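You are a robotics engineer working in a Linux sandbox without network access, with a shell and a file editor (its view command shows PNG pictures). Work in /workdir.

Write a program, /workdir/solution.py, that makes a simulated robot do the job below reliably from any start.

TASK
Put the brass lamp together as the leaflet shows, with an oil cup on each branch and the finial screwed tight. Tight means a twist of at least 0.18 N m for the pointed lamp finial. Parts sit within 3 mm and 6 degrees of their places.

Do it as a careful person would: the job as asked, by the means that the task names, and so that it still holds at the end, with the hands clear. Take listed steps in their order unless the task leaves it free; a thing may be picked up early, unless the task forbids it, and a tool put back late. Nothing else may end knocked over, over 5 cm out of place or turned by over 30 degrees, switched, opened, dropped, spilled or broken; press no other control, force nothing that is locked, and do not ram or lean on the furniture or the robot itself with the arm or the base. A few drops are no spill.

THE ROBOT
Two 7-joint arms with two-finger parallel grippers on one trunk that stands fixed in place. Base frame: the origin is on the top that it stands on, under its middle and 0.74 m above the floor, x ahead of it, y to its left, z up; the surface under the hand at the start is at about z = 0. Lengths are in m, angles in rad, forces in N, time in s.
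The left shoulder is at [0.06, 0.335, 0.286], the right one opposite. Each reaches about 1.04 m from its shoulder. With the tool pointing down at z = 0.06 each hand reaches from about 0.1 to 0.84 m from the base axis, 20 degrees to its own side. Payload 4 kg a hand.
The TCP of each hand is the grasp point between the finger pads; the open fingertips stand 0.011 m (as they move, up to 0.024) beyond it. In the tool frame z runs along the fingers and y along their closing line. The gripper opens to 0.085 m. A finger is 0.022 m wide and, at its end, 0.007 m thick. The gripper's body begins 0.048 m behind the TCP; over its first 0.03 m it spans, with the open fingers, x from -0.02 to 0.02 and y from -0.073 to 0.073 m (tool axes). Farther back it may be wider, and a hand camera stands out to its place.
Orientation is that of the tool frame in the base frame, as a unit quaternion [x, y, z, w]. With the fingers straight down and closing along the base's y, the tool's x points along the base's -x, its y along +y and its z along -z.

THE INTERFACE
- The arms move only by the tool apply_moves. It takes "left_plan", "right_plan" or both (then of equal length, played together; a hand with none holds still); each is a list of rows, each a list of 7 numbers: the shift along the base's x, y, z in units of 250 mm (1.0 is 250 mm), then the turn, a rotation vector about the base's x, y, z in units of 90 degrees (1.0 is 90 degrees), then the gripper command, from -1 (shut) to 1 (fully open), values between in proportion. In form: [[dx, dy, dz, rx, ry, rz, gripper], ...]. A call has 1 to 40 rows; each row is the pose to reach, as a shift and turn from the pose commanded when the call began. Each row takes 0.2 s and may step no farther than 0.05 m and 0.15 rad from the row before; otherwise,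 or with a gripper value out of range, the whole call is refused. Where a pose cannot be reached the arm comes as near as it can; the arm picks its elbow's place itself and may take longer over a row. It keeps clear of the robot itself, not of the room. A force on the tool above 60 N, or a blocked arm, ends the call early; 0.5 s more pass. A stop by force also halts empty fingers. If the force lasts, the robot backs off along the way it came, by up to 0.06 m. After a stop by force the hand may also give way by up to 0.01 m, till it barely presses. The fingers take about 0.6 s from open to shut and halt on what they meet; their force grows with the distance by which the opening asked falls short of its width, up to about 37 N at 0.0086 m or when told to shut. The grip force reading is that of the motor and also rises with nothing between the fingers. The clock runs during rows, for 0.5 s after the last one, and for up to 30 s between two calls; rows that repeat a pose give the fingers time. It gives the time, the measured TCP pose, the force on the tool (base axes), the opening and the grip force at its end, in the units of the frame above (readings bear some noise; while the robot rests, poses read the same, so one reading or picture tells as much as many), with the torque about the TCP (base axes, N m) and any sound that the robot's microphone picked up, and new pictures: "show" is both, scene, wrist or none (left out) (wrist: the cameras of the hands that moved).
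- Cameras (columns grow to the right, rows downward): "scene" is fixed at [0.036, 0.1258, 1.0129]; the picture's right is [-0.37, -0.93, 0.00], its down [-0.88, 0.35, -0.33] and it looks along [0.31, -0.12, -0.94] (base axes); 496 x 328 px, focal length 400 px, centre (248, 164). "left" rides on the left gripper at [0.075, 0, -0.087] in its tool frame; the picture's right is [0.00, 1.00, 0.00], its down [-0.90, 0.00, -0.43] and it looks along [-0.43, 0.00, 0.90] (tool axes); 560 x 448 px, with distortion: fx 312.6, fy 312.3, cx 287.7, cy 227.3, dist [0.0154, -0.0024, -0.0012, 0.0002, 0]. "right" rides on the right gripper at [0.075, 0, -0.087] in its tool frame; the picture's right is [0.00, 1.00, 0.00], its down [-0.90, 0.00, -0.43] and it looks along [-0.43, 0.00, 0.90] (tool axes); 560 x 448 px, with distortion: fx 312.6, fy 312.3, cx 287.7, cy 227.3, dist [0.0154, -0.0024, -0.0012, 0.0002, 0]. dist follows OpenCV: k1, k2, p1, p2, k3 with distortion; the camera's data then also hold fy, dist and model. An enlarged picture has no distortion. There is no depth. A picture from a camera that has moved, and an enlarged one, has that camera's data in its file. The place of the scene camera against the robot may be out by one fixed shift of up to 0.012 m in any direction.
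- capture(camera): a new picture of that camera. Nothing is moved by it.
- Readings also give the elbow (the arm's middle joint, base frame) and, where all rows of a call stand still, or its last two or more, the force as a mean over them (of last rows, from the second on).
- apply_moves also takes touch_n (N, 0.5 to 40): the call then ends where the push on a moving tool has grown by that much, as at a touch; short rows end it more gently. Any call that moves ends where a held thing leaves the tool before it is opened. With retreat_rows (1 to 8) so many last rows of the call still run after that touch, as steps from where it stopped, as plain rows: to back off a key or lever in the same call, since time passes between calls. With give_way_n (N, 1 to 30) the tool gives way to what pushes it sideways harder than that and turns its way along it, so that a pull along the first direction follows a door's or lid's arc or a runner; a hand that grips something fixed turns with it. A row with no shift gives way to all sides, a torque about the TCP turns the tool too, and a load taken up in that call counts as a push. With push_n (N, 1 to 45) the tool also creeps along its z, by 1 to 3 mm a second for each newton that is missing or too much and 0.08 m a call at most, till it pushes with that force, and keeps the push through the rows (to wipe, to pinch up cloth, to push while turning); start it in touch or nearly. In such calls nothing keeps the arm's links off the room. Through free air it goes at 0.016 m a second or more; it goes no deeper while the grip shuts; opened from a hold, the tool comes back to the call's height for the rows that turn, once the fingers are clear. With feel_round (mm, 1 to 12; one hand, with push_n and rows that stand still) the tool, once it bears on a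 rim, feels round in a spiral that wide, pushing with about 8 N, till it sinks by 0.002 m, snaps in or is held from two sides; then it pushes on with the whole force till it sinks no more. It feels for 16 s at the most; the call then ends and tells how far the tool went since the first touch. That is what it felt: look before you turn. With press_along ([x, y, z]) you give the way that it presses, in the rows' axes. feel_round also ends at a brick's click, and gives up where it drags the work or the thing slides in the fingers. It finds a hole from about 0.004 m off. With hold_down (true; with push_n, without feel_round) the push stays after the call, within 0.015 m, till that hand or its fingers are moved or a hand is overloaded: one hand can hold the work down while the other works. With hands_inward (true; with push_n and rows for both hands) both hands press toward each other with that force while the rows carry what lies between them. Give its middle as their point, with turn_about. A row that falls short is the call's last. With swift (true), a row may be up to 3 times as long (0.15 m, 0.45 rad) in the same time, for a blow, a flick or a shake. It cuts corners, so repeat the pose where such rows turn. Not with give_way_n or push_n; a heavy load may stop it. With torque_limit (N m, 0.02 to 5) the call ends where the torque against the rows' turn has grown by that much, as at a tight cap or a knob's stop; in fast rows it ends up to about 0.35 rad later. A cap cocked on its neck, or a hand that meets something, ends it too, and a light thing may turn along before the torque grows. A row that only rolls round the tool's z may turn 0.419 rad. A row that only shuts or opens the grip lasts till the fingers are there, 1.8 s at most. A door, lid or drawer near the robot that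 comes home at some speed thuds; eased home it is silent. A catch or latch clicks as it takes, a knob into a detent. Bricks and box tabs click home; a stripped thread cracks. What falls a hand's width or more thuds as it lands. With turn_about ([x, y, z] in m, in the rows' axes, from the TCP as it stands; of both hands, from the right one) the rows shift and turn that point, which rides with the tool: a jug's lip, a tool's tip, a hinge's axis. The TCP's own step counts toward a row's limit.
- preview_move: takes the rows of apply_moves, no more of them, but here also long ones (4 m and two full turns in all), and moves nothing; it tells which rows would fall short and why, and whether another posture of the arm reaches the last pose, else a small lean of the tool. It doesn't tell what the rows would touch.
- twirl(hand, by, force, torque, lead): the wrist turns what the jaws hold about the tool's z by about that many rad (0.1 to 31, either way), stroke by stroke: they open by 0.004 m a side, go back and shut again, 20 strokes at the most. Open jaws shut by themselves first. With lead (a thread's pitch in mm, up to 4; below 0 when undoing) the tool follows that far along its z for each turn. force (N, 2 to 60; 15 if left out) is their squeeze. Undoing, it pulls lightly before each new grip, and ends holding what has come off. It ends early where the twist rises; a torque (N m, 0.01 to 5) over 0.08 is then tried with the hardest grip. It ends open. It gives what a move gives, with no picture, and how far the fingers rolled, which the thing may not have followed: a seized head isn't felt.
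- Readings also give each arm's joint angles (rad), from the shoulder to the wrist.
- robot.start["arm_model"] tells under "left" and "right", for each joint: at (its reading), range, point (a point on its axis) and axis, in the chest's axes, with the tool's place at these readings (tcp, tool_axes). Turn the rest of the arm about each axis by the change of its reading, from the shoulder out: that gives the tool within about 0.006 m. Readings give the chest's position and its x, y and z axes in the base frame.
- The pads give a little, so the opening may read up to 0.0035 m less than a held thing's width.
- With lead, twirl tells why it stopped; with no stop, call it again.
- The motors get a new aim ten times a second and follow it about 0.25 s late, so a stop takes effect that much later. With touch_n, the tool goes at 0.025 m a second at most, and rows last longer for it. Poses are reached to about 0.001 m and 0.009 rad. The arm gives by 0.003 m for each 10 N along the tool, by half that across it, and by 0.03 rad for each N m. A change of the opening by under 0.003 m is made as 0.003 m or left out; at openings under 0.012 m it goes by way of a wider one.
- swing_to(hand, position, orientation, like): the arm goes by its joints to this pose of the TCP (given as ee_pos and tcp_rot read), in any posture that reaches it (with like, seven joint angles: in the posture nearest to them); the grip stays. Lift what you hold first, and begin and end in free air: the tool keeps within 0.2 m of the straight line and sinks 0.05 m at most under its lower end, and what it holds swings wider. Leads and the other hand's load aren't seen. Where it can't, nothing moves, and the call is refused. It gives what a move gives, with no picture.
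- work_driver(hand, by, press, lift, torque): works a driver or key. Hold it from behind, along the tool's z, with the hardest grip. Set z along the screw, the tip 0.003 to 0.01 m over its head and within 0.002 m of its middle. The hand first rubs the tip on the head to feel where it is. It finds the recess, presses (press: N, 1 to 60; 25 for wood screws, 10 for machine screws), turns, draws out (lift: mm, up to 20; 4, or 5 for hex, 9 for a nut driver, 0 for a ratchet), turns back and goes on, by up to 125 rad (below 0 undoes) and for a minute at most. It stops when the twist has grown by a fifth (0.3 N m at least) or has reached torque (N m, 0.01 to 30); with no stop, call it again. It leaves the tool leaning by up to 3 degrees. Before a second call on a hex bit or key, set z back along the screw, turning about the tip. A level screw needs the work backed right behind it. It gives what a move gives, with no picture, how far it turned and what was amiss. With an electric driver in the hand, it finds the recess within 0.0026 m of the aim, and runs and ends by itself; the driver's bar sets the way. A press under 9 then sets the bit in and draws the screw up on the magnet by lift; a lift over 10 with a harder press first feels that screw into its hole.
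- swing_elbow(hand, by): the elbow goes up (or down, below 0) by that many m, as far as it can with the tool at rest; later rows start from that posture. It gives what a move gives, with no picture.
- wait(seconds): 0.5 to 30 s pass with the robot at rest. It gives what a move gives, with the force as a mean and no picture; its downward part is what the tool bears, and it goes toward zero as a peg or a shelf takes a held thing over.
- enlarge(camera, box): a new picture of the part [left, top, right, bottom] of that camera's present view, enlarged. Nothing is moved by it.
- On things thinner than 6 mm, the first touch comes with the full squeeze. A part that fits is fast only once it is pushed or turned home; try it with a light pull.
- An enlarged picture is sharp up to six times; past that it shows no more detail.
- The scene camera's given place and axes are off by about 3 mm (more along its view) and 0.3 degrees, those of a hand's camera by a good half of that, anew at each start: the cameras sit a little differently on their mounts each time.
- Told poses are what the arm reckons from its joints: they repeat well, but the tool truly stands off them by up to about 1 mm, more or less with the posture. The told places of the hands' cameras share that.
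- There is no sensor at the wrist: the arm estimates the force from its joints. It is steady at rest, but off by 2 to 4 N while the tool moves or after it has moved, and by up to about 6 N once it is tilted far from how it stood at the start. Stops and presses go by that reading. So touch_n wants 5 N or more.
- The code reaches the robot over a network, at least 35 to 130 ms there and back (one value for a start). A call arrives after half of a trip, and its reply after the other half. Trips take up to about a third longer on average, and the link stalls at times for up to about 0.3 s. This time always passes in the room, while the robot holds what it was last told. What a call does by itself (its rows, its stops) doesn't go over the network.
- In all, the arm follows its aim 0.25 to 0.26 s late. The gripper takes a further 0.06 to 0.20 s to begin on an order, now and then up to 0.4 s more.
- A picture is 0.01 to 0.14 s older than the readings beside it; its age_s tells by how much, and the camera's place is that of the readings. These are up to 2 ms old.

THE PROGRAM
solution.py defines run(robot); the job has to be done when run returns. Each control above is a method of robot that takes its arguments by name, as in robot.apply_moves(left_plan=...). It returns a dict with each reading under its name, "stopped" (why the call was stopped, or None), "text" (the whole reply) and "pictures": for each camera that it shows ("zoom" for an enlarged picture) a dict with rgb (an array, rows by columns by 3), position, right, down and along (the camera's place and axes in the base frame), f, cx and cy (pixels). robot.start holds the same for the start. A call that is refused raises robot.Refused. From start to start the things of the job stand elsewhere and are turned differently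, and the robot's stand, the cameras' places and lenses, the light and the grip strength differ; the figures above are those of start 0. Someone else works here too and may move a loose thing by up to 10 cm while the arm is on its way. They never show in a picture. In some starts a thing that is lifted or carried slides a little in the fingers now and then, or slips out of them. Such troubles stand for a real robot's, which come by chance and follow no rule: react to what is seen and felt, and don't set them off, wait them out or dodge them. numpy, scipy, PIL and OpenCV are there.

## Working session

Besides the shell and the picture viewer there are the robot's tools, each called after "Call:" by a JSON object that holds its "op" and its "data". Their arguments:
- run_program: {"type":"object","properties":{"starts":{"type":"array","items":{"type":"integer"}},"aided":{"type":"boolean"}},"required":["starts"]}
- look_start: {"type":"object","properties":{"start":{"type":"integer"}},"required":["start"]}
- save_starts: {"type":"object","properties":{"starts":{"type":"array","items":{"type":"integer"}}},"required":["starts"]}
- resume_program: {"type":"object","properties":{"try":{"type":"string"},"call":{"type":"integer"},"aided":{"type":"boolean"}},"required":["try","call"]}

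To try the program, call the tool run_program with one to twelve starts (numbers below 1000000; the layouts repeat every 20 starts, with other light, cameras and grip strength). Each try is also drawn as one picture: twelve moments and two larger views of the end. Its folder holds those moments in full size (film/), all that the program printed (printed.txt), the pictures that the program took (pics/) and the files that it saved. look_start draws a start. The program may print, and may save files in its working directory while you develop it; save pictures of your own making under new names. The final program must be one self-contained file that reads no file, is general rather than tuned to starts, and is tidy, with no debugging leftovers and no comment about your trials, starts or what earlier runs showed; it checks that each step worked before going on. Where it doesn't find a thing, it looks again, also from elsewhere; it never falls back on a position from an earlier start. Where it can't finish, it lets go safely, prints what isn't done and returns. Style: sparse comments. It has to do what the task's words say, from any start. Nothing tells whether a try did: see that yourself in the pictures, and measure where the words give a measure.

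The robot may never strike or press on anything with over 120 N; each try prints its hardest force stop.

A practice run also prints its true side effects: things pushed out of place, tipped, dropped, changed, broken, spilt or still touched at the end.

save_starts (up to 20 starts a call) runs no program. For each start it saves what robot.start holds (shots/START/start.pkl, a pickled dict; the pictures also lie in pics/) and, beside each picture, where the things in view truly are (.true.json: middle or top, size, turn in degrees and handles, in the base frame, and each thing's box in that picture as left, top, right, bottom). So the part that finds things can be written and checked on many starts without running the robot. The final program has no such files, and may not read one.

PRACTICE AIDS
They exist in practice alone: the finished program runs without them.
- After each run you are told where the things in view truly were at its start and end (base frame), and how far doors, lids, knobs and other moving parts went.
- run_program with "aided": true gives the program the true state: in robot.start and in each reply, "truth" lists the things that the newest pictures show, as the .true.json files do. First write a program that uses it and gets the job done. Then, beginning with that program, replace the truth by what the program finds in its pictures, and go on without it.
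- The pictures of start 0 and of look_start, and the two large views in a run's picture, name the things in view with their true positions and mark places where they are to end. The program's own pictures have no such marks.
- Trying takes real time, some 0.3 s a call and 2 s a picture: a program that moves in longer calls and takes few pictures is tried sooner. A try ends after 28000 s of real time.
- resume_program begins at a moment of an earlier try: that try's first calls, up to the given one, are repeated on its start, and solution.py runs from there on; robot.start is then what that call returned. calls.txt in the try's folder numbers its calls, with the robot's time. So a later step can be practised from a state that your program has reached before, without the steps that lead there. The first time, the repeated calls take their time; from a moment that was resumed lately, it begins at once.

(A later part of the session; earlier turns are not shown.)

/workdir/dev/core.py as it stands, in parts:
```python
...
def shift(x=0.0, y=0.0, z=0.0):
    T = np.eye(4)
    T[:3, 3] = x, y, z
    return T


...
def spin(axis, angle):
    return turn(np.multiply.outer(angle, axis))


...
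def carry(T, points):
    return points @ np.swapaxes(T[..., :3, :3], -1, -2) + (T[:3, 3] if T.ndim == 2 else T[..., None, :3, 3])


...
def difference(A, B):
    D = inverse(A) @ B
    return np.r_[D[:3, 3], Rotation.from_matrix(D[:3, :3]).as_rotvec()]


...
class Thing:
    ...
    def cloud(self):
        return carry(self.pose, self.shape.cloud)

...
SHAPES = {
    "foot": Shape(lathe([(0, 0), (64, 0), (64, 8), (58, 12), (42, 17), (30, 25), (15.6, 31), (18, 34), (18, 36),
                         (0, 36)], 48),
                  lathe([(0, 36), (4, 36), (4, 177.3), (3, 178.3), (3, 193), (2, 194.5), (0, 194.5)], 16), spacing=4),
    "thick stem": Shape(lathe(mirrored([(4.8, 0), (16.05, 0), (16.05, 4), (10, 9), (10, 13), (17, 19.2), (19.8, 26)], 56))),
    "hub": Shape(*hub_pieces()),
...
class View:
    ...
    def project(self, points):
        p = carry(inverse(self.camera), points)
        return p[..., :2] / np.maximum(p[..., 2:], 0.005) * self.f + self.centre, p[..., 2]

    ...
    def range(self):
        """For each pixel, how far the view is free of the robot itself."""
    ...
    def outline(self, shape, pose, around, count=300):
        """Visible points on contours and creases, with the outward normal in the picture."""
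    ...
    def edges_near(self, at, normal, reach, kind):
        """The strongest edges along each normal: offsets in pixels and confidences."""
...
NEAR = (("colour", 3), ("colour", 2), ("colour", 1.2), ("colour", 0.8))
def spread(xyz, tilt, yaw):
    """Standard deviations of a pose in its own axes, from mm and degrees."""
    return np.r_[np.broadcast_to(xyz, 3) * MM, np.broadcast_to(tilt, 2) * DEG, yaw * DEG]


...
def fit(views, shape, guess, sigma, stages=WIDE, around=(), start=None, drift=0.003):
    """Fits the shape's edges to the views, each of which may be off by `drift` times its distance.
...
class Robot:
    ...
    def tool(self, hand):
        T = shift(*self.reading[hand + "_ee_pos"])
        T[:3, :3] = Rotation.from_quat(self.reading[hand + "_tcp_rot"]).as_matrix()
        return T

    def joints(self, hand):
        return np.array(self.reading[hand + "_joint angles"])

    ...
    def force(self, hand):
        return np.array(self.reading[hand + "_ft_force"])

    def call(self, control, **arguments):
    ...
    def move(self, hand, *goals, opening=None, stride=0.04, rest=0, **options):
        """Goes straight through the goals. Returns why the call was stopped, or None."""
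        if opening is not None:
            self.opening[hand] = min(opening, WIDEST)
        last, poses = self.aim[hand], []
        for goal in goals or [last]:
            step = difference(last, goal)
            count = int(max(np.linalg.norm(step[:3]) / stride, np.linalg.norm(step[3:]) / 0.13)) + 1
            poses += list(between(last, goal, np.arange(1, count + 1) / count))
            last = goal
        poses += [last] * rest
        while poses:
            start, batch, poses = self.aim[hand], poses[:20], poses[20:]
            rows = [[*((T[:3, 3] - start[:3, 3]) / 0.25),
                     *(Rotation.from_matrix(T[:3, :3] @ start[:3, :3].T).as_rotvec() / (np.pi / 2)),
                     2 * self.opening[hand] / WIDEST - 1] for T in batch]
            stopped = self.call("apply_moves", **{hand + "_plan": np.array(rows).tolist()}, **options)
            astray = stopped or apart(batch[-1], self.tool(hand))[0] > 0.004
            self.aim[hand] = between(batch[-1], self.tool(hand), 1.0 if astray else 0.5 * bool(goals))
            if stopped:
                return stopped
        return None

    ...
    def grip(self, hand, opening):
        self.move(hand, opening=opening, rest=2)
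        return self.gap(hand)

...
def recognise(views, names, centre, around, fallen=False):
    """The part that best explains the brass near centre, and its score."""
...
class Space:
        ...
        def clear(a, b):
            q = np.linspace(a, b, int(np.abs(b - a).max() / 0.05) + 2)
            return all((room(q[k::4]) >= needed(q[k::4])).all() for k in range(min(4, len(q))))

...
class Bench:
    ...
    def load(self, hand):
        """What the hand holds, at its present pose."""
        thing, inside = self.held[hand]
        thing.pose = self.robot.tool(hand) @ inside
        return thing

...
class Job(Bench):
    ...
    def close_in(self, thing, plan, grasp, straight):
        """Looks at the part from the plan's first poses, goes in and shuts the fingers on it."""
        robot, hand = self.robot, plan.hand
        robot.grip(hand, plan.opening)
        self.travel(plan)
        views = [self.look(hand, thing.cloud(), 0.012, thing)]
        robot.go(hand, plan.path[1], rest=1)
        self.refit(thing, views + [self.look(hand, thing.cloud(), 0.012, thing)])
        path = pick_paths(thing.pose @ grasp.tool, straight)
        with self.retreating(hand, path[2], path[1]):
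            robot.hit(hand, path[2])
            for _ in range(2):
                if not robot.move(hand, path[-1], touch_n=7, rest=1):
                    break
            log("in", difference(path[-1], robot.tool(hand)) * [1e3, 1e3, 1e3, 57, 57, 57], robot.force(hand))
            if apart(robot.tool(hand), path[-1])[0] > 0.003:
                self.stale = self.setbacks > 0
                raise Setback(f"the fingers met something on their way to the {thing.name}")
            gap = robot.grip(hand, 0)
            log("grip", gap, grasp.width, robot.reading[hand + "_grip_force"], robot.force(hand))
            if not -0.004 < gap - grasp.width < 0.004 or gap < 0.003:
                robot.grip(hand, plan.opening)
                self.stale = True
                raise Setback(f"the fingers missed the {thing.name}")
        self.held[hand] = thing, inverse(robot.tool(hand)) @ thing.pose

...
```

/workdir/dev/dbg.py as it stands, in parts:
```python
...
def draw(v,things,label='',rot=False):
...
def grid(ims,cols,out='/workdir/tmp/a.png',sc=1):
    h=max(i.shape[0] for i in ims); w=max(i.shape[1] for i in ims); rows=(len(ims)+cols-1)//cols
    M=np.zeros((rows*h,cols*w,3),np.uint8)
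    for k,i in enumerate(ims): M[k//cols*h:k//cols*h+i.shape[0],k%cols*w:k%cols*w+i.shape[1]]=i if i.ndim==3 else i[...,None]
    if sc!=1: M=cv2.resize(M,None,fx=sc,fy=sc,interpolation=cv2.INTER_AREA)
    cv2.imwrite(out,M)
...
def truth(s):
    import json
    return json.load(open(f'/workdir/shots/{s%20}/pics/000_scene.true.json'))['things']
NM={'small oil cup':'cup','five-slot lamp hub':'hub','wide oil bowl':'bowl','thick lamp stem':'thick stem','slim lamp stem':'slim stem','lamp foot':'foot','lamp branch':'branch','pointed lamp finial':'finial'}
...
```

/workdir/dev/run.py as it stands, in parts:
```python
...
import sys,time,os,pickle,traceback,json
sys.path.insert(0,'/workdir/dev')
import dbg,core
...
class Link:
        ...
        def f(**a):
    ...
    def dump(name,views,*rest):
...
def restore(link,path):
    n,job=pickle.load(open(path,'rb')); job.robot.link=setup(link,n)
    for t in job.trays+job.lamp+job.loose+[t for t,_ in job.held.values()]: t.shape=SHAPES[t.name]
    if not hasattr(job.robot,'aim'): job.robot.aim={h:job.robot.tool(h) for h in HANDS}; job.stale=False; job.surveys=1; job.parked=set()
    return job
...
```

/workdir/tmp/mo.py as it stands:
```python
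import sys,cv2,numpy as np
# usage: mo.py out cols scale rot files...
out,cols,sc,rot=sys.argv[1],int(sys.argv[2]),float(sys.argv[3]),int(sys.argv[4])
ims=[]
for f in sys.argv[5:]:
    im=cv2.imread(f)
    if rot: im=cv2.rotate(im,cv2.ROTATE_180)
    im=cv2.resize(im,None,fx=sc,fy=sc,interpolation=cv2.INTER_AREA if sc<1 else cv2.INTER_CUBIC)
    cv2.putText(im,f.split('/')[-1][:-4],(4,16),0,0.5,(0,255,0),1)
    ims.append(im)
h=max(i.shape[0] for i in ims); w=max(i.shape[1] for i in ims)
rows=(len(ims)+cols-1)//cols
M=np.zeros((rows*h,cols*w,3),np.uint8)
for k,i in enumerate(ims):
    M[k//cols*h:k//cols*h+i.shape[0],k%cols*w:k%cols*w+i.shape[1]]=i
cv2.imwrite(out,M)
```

View /workdir/tmp/a.png

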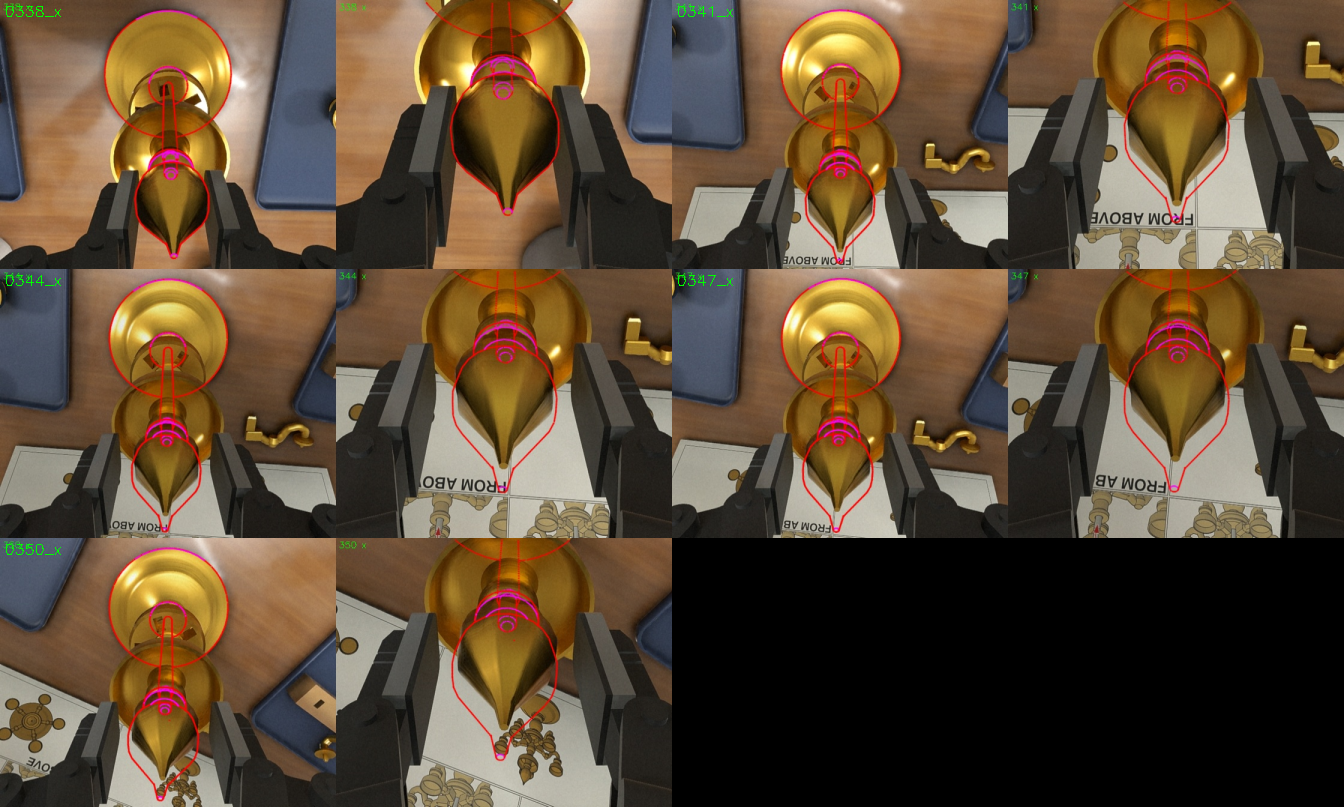

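```bash
cd /workdir
cat > solution.py <<'EOF'
import sys; sys.path.insert(0,'/workdir/dev')
from run import *
def run(link):
    job=restore(link,'/workdir/runs/015_start2/state_336.pkl'); r=job.robot; h='left'
    job.held.clear(); r.reading=link.start; r.aim[h]=r.tool(h); r.opening[h]=r.gap(h)
    t0=r.tool(h)
    def rep(n): core.log(n,np.array(r.reading[h+'_wrist_torque']),r.force(h),difference(t0,r.tool(h))*[1e3,1e3,1e3,57,57,57],r.gap(h),r.reading[h+'_grip_force'])
    rep('open')
    r.move(h,r.aim[h]@spin(Z,0.05),rest=1); rep('free turn')
    r.move(h,r.aim[h]@spin(Z,0.05),rest=1); rep('free turn')
    r.grip(h,0); rep('shut')
    a=r.aim[h]
    for k in range(1,16):
        r.aim[h]=a@spin(Z,0.01*(k-1))
        r.move(h,a@spin(Z,0.01*k),rest=1); rep(k)
        if abs(r.reading[h+'_wrist_torque'][2])>0.55: break
    r.grip(h,0.042); rep('open')
    for lim in (0.25,0.35):
        r.grip(h,0); rep('shut')
        print(r.call('apply_moves',left_plan=[[0,0,0,0,0,-0.01*k/1.5708,-1] for k in range(1,40)],torque_limit=lim)); rep(lim)
        r.aim[h]=r.tool(h); r.grip(h,0.042); rep('open')
EOF
```

```text
(no output)
```

Call:
{"op": "resume_program", "data": {"try": "016_start2", "call": 348}}

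```text
start 2: the program ran to its end; ended at 598 s after 25 calls; force stops 0; side effects: none; picture: runs/017_start2/film.png
truly, at the start (base frame, m): lamp foot middle [0.309, 0.081, 0.097], turned -98.0 degrees; thick lamp stem middle [0.272, -0.201, 0.032], turned -61.0 degrees; five-slot lamp hub middle [0.198, -0.162, 0.014], turned -90.0 degrees; slim lamp stem middle [0.055, -0.13, 0.025], turned 94.0 degrees; wide oil bowl middle [0.198, -0.262, 0.014], turned -90.0 degrees; lamp branch middle [0.346, 0.471, 0.021], turned -65.0 degrees; small oil cup middle [0.283, -0.103, 0.018], turned -113.0 degrees; lamp branch middle [0.164, 0.472, 0.017], turned -98.0 degrees; small oil cup middle [0.055, -0.206, 0.014], turned -82.0 degrees; lamp branch middle [0.315, 0.353, 0.027], turned -6.0 degrees; small oil cup middle [0.283, -0.282, 0.018], turned -90.0 degrees; lamp branch middle [0.179, 0.324, 0.021], turned 84.0 degrees; small oil cup middle [0.392, -0.15, 0.018], turned -147.0 degrees; lamp branch middle [0.395, 0.238, 0.009], turned 100.0 degrees; small oil cup middle [0.343, -0.239, 0.018], turned 9.0 degrees; pointed lamp finial middle [0.368, -0.072, 0.031], turned -90.0 degrees
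truly, at the end (base frame, m): lamp foot middle [0.309, 0.081, 0.097], turned -98.0 degrees; thick lamp stem middle [0.308, 0.082, 0.064], turned -46.0 degrees; five-slot lamp hub middle [0.309, 0.081, 0.102], turned -112.0 degrees; slim lamp stem middle [0.308, 0.082, 0.137], turned 120.0 degrees; wide oil bowl middle [0.308, 0.082, 0.172], turned -31.0 degrees; lamp branch middle [0.346, 0.471, 0.021], turned -65.0 degrees; small oil cup middle [0.283, -0.103, 0.018], turned -114.0 degrees; lamp branch middle [0.164, 0.472, 0.017], turned -98.0 degrees; small oil cup middle [0.055, -0.206, 0.014], turned -82.0 degrees; lamp branch middle [0.315, 0.353, 0.027], turned -6.0 degrees; small oil cup middle [0.283, -0.282, 0.018], turned -90.0 degrees; lamp branch middle [0.179, 0.324, 0.021], turned 84.0 degrees; small oil cup middle [0.392, -0.15, 0.018], turned -147.0 degrees; lamp branch middle [0.395, 0.238, 0.009], turned 100.0 degrees; small oil cup middle [0.343, -0.239, 0.018], turned 9.0 degrees; pointed lamp finial middle [0.309, 0.081, 0.209], turned -100.0 degrees
stopped in row 3 (left hand): the torque grew by the amount asked; the commanded pose is now the measured one
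stopped in row 7 (left hand): the torque grew by the amount asked; the commanded pose is now the measured one
```

```bash
cd /workdir; cat runs/017_start2/log.txt | cut -c1-200
```

```text
[336 0s 0r] open [ 0.37  0.23 -0.05] [ 0.8 -1.6  0.7] [-0.  0.  0. -0. -0. -0.] 0.0424 0.1
[337 570s 0r] free turn [ 0.09  0.1  -0.14] [ 0.6 -0.9  0.5] [-0.17 -0.11  0.    0.04 -0.07  2.6 ] 0.0424 0.1
[338 570s 1r] free turn [ 0.1   0.18 -0.11] [ 1.  -1.3  0.8] [-0.11 -0.19  0.01  0.02  0.09  5.56] 0.0424 0
[339 572s 2r] shut [ 0.06  0.15 -0.05] [ 0.9 -0.8  0.7] [-0.03 -0.14  0.    0.02  0.09  5.56] 0.0283 30.4
[340 573s 3r] 1 [0.14 0.14 0.1 ] [ 0.7 -1.3  0.9] [-0.03 -0.14  0.    0.02  0.09  5.67] 0.0283 30.2
[341 574s 3r] 2 [0.17 0.1  0.05] [ 0.8 -1.4  1. ] [-0.03 -0.14  0.    0.02  0.1   6.25] 0.0283 29.6
[342 575s 4r] 3 [0.3  0.11 0.14] [ 0.8 -1.7  0.7] [-0.03 -0.14  0.    0.02  0.11  6.97] 0.0283 30.3
[343 576s 5r] 4 [0.34 0.11 0.05] [ 0.6 -1.4  0.9] [-0.03 -0.14  0.    0.02  0.12  7.19] 0.0283 30.1
[344 577s 5r] 5 [0.34 0.16 0.19] [ 0.7 -1.4  0.9] [-0.03 -0.14  0.    0.02  0.13  7.91] 0.0283 29.9
[345 578s 6r] 6 [0.35 0.15 0.19] [ 0.5 -1.3  0.7] [-0.03 -0.14  0.    0.03  0.14  8.6 ] 0.0283 30.1
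[346 579s 7r] 7 [0.28 0.18 0.12] [ 0.9 -1.7  0.6] [ 0.03 -0.22  0.01 -0.05  0.01  9.3 ] 0.0283 29.4
[347 580s 8r] 8 [0.33 0.21 0.1 ] [ 0.7 -1.4  0.8] [ 0.03 -0.22  0.01 -0.08  0.12  9.54] 0.0283 29.2
[348 581s 9r] 9 [0.37 0.31 0.13] [ 1.2 -1.7  0.7] [ 0.03 -0.22  0.01 -0.08  0.13 10.12] 0.0283 29.6
[349 582s 9r] 10 [0.3  0.3  0.13] [ 1.2 -1.4  1. ] [ 0.03 -0.22  0.01  0.03  0.18 10.81] 0.0283 30
[350 583s 10r] 11 [0.33 0.33 0.17] [ 1.2 -1.5  0.8] [-0.06 -0.28  0.01  0.07  0.08 11.51] 0.0283 29.7
[351 584s 11r] 12 [0.31 0.32 0.23] [ 0.9 -1.3  1.2] [-0.06 -0.28  0.01  0.04  0.2  12.09] 0.0283 29.6
[352 585s 12r] 13 [0.34 0.31 0.13] [ 0.7 -1.2  0.5] [-0.06 -0.28  0.01  0.04  0.21 12.67] 0.0283 30.2
[353 586s 13r] 14 [0.35 0.3  0.2 ] [ 0.5 -1.2  0.6] [-0.06 -0.28  0.01  0.15  0.24 12.89] 0.0283 30
[354 587s 14r] 15 [0.33 0.29 0.15] [ 0.6 -1.5  0.5] [-0.06 -0.28  0.01  0.16  0.25 13.59] 0.0283 29.8
[355 589s 14r] open [ 0.38  0.31 -0.02] [ 0.6 -1.4  0.2] [-0.06 -0.27  0.11  0.16  0.26 14.05] 0.0424 0.1
[356 590s 15r] shut [ 0.36  0.29 -0.09] [ 0.8 -1.5  0.6] [-0.06 -0.28  0.01  0.16  0.26 14.05] 0.0283 29.5
[357 591s 16r] STOP apply_moves stopped in row 3 (left hand): the torque grew by the amount asked; the commanded pose is now the measured one
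[357 591s 16r] 0.25 [ 0.23  0.34 -0.08] [ 0.7 -1.2  0.4] [-0.06 -0.28  0.01  0.16  0.27 14.52] 0.0283 29.7
[358 593s 17r] open [ 0.28  0.28 -0.11] [ 0.7 -1.2  0.7] [-0.06 -0.27  0.11  0.05  0.23 14.28] 0.0424 0
[359 594s 18r] shut [ 0.25  0.34 -0.09] [ 0.7 -1.   0.7] [-0.06 -0.27  0.11  0.05  0.23 14.28] 0.0283 30
[360 597s 20r] STOP apply_moves stopped in row 7 (left hand): the torque grew by the amount asked; the commanded pose is now the measured one
[360 597s 20r] 0.35 [ 0.24  0.21 -0.2 ] [ 1.1 -1.   0.4] [-0.   -0.36  0.11  0.17  0.3  16.71] 0.0283 30.1
[361 598s 21r] open [ 0.27  0.19 -0.12] [ 0.6 -0.9  0.4] [-0.   -0.36  0.01  0.17  0.3  16.25] 0.0424 0
```

```bash
cd /workdir; cat > solution.py <<'EOF'
import sys; sys.path.insert(0,'/workdir/dev')
from run import *
def run(link):
    job=restore(link,'/workdir/runs/015_start2/state_336.pkl'); r=job.robot; h='left'
    job.held.clear(); r.reading=link.start; r.aim[h]=r.tool(h); r.opening[h]=r.gap(h)
    t0=r.tool(h)
    def rep(n):
        T=[]
        for _ in range(10):
            r.call('wait',seconds=0.5); T.append(r.reading[h+'_wrist_torque'][2])
        core.log(n,np.mean(T),np.std(T),difference(t0,r.tool(h))[5]*57.3,r.gap(h),r.joints(h)[6])
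    def look(): core.dump('x',[job.look(h,np.vstack([t.cloud() for t in job.lamp]))],[(t.shape,t.pose) for t in job.lamp[:3]])
    rep('open'); look()
    for k in range(12):
        r.grip(h,0)
        r.move(h,r.aim[h]@spin(Z,0.15),rest=1); rep(k)
        r.grip(h,0.042); rep('  open')
        if k%3==2: look()
EOF
```

```text
(no output)
```

Call:
{"op": "resume_program", "data": {"try": "016_start2", "call": 348}}

```text
start 2: the program ran to its end; ended at 897 s after 291 calls; force stops 0; side effects: none; picture: runs/018_start2/film.png
truly, at the start (base frame, m): lamp foot middle [0.309, 0.081, 0.097], turned -98.0 degrees; thick lamp stem middle [0.272, -0.201, 0.032], turned -61.0 degrees; five-slot lamp hub middle [0.198, -0.162, 0.014], turned -90.0 degrees; slim lamp stem middle [0.055, -0.13, 0.025], turned 94.0 degrees; wide oil bowl middle [0.198, -0.262, 0.014], turned -90.0 degrees; lamp branch middle [0.346, 0.471, 0.021], turned -65.0 degrees; small oil cup middle [0.283, -0.103, 0.018], turned -113.0 degrees; lamp branch middle [0.164, 0.472, 0.017], turned -98.0 degrees; small oil cup middle [0.055, -0.206, 0.014], turned -82.0 degrees; lamp branch middle [0.315, 0.353, 0.027], turned -6.0 degrees; small oil cup middle [0.283, -0.282, 0.018], turned -90.0 degrees; lamp branch middle [0.179, 0.324, 0.021], turned 84.0 degrees; small oil cup middle [0.392, -0.15, 0.018], turned -147.0 degrees; lamp branch middle [0.395, 0.238, 0.009], turned 100.0 degrees; small oil cup middle [0.343, -0.239, 0.018], turned 9.0 degrees; pointed lamp finial middle [0.368, -0.072, 0.031], turned -90.0 degrees
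truly, at the end (base frame, m): lamp foot middle [0.309, 0.082, 0.097], turned -99.0 degrees; thick lamp stem middle [0.308, 0.082, 0.064], turned -46.0 degrees; five-slot lamp hub middle [0.309, 0.082, 0.102], turned -113.0 degrees; slim lamp stem middle [0.308, 0.083, 0.137], turned 120.0 degrees; wide oil bowl middle [0.308, 0.082, 0.172], turned -32.0 degrees; lamp branch middle [0.346, 0.471, 0.021], turned -65.0 degrees; small oil cup middle [0.283, -0.103, 0.018], turned -114.0 degrees; lamp branch middle [0.164, 0.472, 0.017], turned -98.0 degrees; small oil cup middle [0.055, -0.206, 0.014], turned -82.0 degrees; lamp branch middle [0.315, 0.353, 0.027], turned -6.0 degrees; small oil cup middle [0.283, -0.282, 0.018], turned -90.0 degrees; lamp branch middle [0.179, 0.324, 0.021], turned 84.0 degrees; small oil cup middle [0.392, -0.15, 0.018], turned -147.0 degrees; lamp branch middle [0.395, 0.238, 0.009], turned 100.0 degrees; small oil cup middle [0.343, -0.239, 0.018], turned 9.0 degrees; pointed lamp finial middle [0.309, 0.082, 0.209], turned -110.0 degrees
```

```bash
cd /workdir; cat runs/018_start2/log.txt | cut -c1-200; python tmp/mo.py tmp/a.png 3 0.7 0 runs/018_start2/d/*.jpg
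```

```text
[346 580s 4r] open -0.029 0.009434 -3.041e-16 0.0424 1.302
[359 594s 16r] 0 -0.101 0.02587 8.533 0.0289 1.421
[370 606s 22r]   open -0.182 0.01166 8.424 0.0424 1.417
[382 620s 34r] 1 -0.053 0.03002 16.92 0.0283 1.531
[393 633s 38r]   open -0.104 0.006633 16.92 0.0424 1.529
[405 646s 48r] 2 0.048 0.04331 25.45 0.0289 1.646
[416 659s 52r]   open -0.033 0.006403 25.45 0.0424 1.646
[429 673s 64r] 3 0.034 0.07902 34.27 0.0289 1.763
[440 685s 70r]   open -0.055 0.0136 34.4 0.0424 1.758
[452 699s 81r] 4 0.171 0.05009 42.78 0.0289 1.869
[463 712s 86r]   open 0.1 0.01183 42.78 0.0424 1.866
[475 726s 97r] 5 0.051 0.04888 51.44 0.0289 1.983
[486 738s 101r]   open 0.115 0.01285 51.56 0.0424 1.981
[499 752s 112r] 6 0.019 0.0359 59.85 0.0283 2.093
[510 765s 117r]   open 0.052 0.01166 60.21 0.0424 2.096
[522 779s 130r] 7 0.196 0.04176 68.53 0.0289 2.204
[533 791s 135r]   open 0.088 0.01166 68.53 0.0424 2.204
[545 805s 149r] 8 -0.018 0.06853 77.04 0.0283 2.318
[556 818s 154r]   open -0.187 0.01418 77.3 0.0424 2.323
[569 832s 166r] 9 0.012 0.05095 85.87 0.0289 2.435
[580 844s 172r]   open -0.06 0.007746 85.87 0.0424 2.436
[592 858s 184r] 10 0.146 0.05044 94.59 0.0283 2.553
[603 870s 189r]   open 0.045 0.0136 94.59 0.0424 2.55
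[615 884s 200r] 11 -0.018 0.06431 103.1 0.0289 2.667
[626 897s 205r]   open -0.126 0.0102 103.1 0.0424 2.667
```

```bash
cd /workdir; cat > solution.py <<'EOF'
import sys; sys.path.insert(0,'/workdir/dev')
from run import *
def run(link):
    job=restore(link,'/workdir/runs/015_start2/state_336.pkl'); r=job.robot; h='left'
    job.held.clear(); r.reading=link.start; r.aim[h]=r.tool(h); r.opening[h]=r.gap(h)
    t0=r.tool(h); f=Thing('finial',job.lamp[0].pose@shift(z=0.182))
    def ang(): return difference(t0,r.tool(h))[5]*57.3
    def series(n,k=4):
        T=[r.reading[h+'_wrist_torque'][2]]
        for _ in range(k):
            r.call('wait',seconds=0.5); T.append(r.reading[h+'_wrist_torque'][2])
        core.log(n,np.array(T),ang(),r.gap(h))
    def look():
        r.go(h,t0,rest=1); core.dump('x',[job.look(h,f.cloud())],[])
    def roll(lim,g):
        a=ang(); s=r.call('apply_moves',left_plan=[[0,0,0,0,0,-0.015*k/1.5708,g] for k in range(1,25)],torque_limit=lim); r.aim[h]=r.tool(h)
        core.log('roll',g,lim,bool(s),ang()-a)
    look()
    for lim in (0.05,0.1,0.15,0.2,0.25):
        roll(lim,0); r.go(h,t0,rest=1)
    for tq in (0.3,0.4,0.6):
        r.call('twirl',hand=h,by=2,lead=1,torque=tq); core.log('twirl',tq,r.reading['fingers rolled'],r.reading['strokes'],r.reading['stopped']); look()
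    for lim in (0.3,0.4,0.5,0.6,0.8):
        r.grip(h,0); series('shut',1); roll(lim,-1); series('held'); r.grip(h,0.042); series('open',1); look()
EOF
```

```text
(no output)
```

Call:
{"op": "resume_program", "data": {"try": "016_start2", "call": 348}}

```text
start 2: the program ran to its end; ended at 720 s after 76 calls; force stops 0; side effects: none; picture: runs/019_start2/film.png
truly, at the start (base frame, m): lamp foot middle [0.309, 0.081, 0.097], turned -98.0 degrees; thick lamp stem middle [0.272, -0.201, 0.032], turned -61.0 degrees; five-slot lamp hub middle [0.198, -0.162, 0.014], turned -90.0 degrees; slim lamp stem middle [0.055, -0.13, 0.025], turned 94.0 degrees; wide oil bowl middle [0.198, -0.262, 0.014], turned -90.0 degrees; lamp branch middle [0.346, 0.471, 0.021], turned -65.0 degrees; small oil cup middle [0.283, -0.103, 0.018], turned -113.0 degrees; lamp branch middle [0.164, 0.472, 0.017], turned -98.0 degrees; small oil cup middle [0.055, -0.206, 0.014], turned -82.0 degrees; lamp branch middle [0.315, 0.353, 0.027], turned -6.0 degrees; small oil cup middle [0.283, -0.282, 0.018], turned -90.0 degrees; lamp branch middle [0.179, 0.324, 0.021], turned 84.0 degrees; small oil cup middle [0.392, -0.15, 0.018], turned -147.0 degrees; lamp branch middle [0.395, 0.238, 0.009], turned 100.0 degrees; small oil cup middle [0.343, -0.239, 0.018], turned 9.0 degrees; pointed lamp finial middle [0.368, -0.072, 0.031], turned -90.0 degrees
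truly, at the end (base frame, m): lamp foot middle [0.309, 0.081, 0.097], turned -98.0 degrees; thick lamp stem middle [0.308, 0.082, 0.064], turned -46.0 degrees; five-slot lamp hub middle [0.309, 0.081, 0.102], turned -113.0 degrees; slim lamp stem middle [0.308, 0.082, 0.137], turned 120.0 degrees; wide oil bowl middle [0.308, 0.082, 0.172], turned -32.0 degrees; lamp branch middle [0.346, 0.471, 0.021], turned -65.0 degrees; small oil cup middle [0.283, -0.103, 0.018], turned -114.0 degrees; lamp branch middle [0.164, 0.472, 0.017], turned -98.0 degrees; small oil cup middle [0.055, -0.206, 0.014], turned -82.0 degrees; lamp branch middle [0.315, 0.353, 0.027], turned -6.0 degrees; small oil cup middle [0.283, -0.282, 0.018], turned -90.0 degrees; lamp branch middle [0.179, 0.324, 0.021], turned 84.0 degrees; small oil cup middle [0.392, -0.15, 0.018], turned -147.0 degrees; lamp branch middle [0.395, 0.238, 0.009], turned 100.0 degrees; small oil cup middle [0.343, -0.239, 0.018], turned 9.0 degrees; pointed lamp finial middle [0.309, 0.081, 0.209], turned -114.0 degrees
```

```bash
cd /workdir; grep -v STOP runs/019_start2/log.txt | cut -c1-200; python tmp/mo.py tmp/a.png 5 0.55 0 runs/019_start2/d/*.jpg
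```

```text
[339 572s 2r] roll 0 0.05 True 6.42
[341 575s 3r] roll 0 0.1 True 4.423
[343 582s 5r] roll 0 0.15 False 20.49
[345 585s 7r] roll 0 0.2 True 4.862
[347 590s 8r] roll 0 0.25 True 7.811
[349 602s 16r] twirl 0.3 0.035 2 the twist at the wrist rose to the torque asked for
[352 621s 28r] twirl 0.4 2.007 3 None
[355 635s 38r] twirl 0.6 2.007 2 None
[359 642s 42r] shut [-0.08 -0.11] -3.041e-16 0.0289
[360 643s 43r] roll -1 0.3 True 1.086
[364 648s 47r] held [-0.12 -0.05  0.04  0.1   0.09] 0.4721 0.0289
[366 650s 48r] open [0.17 0.16] 0.4721 0.0424
[370 654s 51r] shut [0.01 0.01] -0.4719 0.0289
[371 656s 52r] roll -1 0.4 True 2.282
[375 660s 56r] held [-0.01  0.03  0.08  0.07  0.06] 1.779 0.0289
[377 662s 57r] open [0.08 0.08] 1.779 0.0424
[381 666s 59r] shut [0.1 0.1] 0.0001146 0.0289
[382 674s 66r] roll -1 0.5 False 19.8
[386 678s 70r] held [0.17 0.11 0.12 0.05 0.04] 20.14 0.0289
[388 681s 71r] open [-0.1  -0.09] 20.61 0.0424
[392 685s 74r] shut [ 0.02 -0.01] 0.6099 0.0289
[393 693s 81r] roll -1 0.6 False 20.22
[397 697s 85r] held [0.26 0.21 0.14 0.17 0.17] 21.06 0.0289
[399 700s 86r] open [0.02 0.02] 21.06 0.0424
[403 704s 89r] shut [-0.08 -0.12] 0.5829 0.0289
[404 712s 96r] roll -1 0.8 False 20.02
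[408 716s 99r] held [-0.01 -0.09 -0.11 -0.14 -0.21] 20.83 0.0289
[410 719s 101r] open [-0.15 -0.17] 20.84 0.0424
```

```bash
cd /workdir
cat dev/rings.py; grep -h ' grip ' runs/013_start0/log.txt | head -3; ls runs/*/survey*.pkl
```

```text
import sys,glob; sys.path.insert(0,'/workdir/dev')
from dbg import *
def rings(files,names,s=0):
    R=collections.defaultdict(list); D=collections.defaultdict(list)
    for f in files:
        s=int(f.split('start')[1].split('/')[0])
        views,clumps,zooms=pickle.load(open(f,'rb'))
        for t in truth(s):
            n=NM.get(t['name'])
            if n not in names or t['tilt']>1: continue
            k=np.argmin([np.linalg.norm(c.mean(0)[:2]-t['centre'][:2]) for c in clumps])
            if np.linalg.norm(clumps[k].mean(0)[:2]-t['centre'][:2])>0.005 or len(zooms[k])<2: continue
            sh=SHAPES[n]; z0=0.004 if t['centre'][2]-sh.middle[2]>0.002 else 0
            g=shift(*t['centre'][:2],z0)
            p,sc=fit(zooms[k],sh,g,spread([3,3,0.01],0.01,30),WIDE[2:]+NEAR[2:])
            p2,sc2=fit(zooms[k],sh,p,spread([3,3,5],0.01,30),NEAR+NEAR)
            D[n].append(float(round((p2[2,3]-z0)*1e3,1)))
            for v in zooms[k]:
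                pv,_=fit([v],sh,p,spread([1,1,0.01],0.01,0.01),NEAR[2:],drift=0)
                l,nn,c=v.outline(sh,pv,(),600)
                if len(l)<10: continue
                at,d=v.project(carry(pv,l)); off,sure=v.edges_near(at,nn,0.0009*v.f/d.mean(),'colour')
                rad=unit(v.project(carry(pv,l*[1.01,1.01,1]))[0]-at); cs=(rad*nn).sum(1)
                j=np.argmin(np.abs(off)+99*(sure<0.3),1); off=off[np.arange(len(j)),j]; sure=sure[np.arange(len(j)),j]*(np.abs(off)*d/v.f<0.0008)
                for li,o,su,cc,dd in zip(l,off,sure,cs,d):
                    if su>0.3 and abs(cc)>0.7: R[n,round(np.hypot(*li[:2])*1e3*2)/2,round(li[2]*1e3)].append((o*dd/v.f*1e3/cc,np.hypot(*li[:2])*1e3))
    for n in D: print(n,'dz',D[n])
    for k in sorted(R):
        a=np.array(R[k])
        if len(a)>40: print(k,len(a),'r',a[:,1].mean().round(2),'off',np.median(a[:,0]).round(2),'iqr',np.subtract(*np.percentile(a[:,0],[75,25])).round(2))
if __name__=='__main__': rings(sys.argv[2:],sys.argv[1].split(','))
[255 392s 15r] grip 0.0061 0.006 34.7 [ 0.  -0.8 -2.3]
[306 453s 60r] grip 0.0099 0.0094 36.6 [ 0.3 -0.5  1.8]
[352 513s 105r] grip 0.0061 0.006 35.2 [-1.9 -0.5  1.3]
runs/010_start0/survey176.pkl
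runs/013_start0/survey1296.pkl
runs/013_start0/survey1366.pkl
runs/013_start0/survey585.pkl
runs/013_start0/survey856.pkl
runs/015_start1/survey132.pkl
runs/015_start2/survey131.pkl
```

```bash
cd /workdir; cat > dev/vis.py <<'EOF'
import sys,glob; sys.path.insert(0,'/workdir/dev')
from dbg import *
R=collections.defaultdict(list); ims=[]
for f in sys.argv[2:]:
    s=int(f.split('start')[1].split('/')[0])
    views,clumps,zooms=pickle.load(open(f,'rb'))
    for t in truth(s):
        n=NM.get(t['name'])
        if n not in sys.argv[1].split(',') : continue
        k=np.argmin([np.linalg.norm(c.mean(0)[:2]-t['centre'][:2]) for c in clumps])
        if np.linalg.norm(clumps[k].mean(0)[:2]-t['centre'][:2])>0.008 or len(zooms[k])<2: continue
        th,sc=recognise(zooms[k],[n],clumps[k].mean(0),[]); sh=SHAPES[n]
        for v in zooms[k]:
            pv,sc=fit([v],sh,th.pose,spread([1,1,0.5],0.5,1),NEAR[1:],drift=0)
            if n in('bowl','finial'): ims.append(draw(v,[(sh,pv)],f'{sc:.2f}'))
            l,nn,c=v.outline(sh,pv,(),600)
            at,d=v.project(carry(pv,l)); off,sure=v.edges_near(at,nn,0.0009*v.f/d.mean(),'colour')
            su=(np.minimum(2*sure,1)*np.exp(-0.5*(off*d[:,None]/v.f/0.0004)**2)).max(1)
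            for li,x,cc in zip(l,su,c):
                if not cc: R[n,round(np.hypot(*li[:2])*1e3),round(li[2]*1e3)].append(x)
for k in sorted(R):
    if len(R[k])>40: print(k,len(R[k]),np.mean(R[k]).round(2))
if ims: grid(ims[:12],4,sc=0.7)
EOF
python dev/vis.py "bowl,finial,cup,thick stem,slim stem,hub" runs/010_start0/survey176.pkl runs/015_start1/survey132.pkl runs/015_start2/survey131.pkl
```

```text
('bowl', 4, 20) 98 0.95
('bowl', 9, 20) 173 0.84
('bowl', 11, 4) 306 0.87
('bowl', 21, 6) 831 0.12
('bowl', 26, 12) 818 0.23
('bowl', 28, 20) 901 0.97
('bowl', 30, 20) 265 0.98
('cup', 11, 2) 208 0.73
('cup', 17, 19) 7240 0.97
('cup', 19, 28) 8238 0.98
('cup', 20, 28) 1464 0.99
('cup', 21, 28) 1842 0.99
('finial', 1, 54) 67 0.79
('finial', 3, 1) 68 0.89
('finial', 4, 0) 183 0.57
('finial', 8, 6) 405 0.72
('finial', 9, 13) 423 0.63
('finial', 10, 0) 425 0.82
('finial', 10, 3) 694 0.16
('finial', 14, 19) 683 0.06
('hub', 4, 19) 134 0.99
('hub', 5, 20) 339 0.95
('hub', 14, 20) 173 0.76
('hub', 15, 20) 51 0.97
('hub', 16, 20) 47 0.97
('hub', 17, 20) 54 0.96
('hub', 18, 20) 57 0.97
('hub', 19, 20) 49 0.97
('hub', 20, 20) 49 0.97
('hub', 21, 20) 49 0.97
('hub', 22, 20) 55 0.97
('hub', 23, 20) 57 0.97
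('hub', 24, 20) 245 0.81
('hub', 27, 20) 1638 0.98
('slim stem', 5, 50) 279 0.65
('slim stem', 9, 7) 358 0.98
('slim stem', 9, 31) 383 0.95
('slim stem', 12, 4) 569 0.93
('slim stem', 12, 27) 94 0.43
('slim stem', 12, 28) 577 0.45
('slim stem', 12, 50) 640 0.99
('thick stem', 5, 56) 251 0.76
('thick stem', 16, 4) 304 0.87
('thick stem', 16, 56) 675 0.97
```

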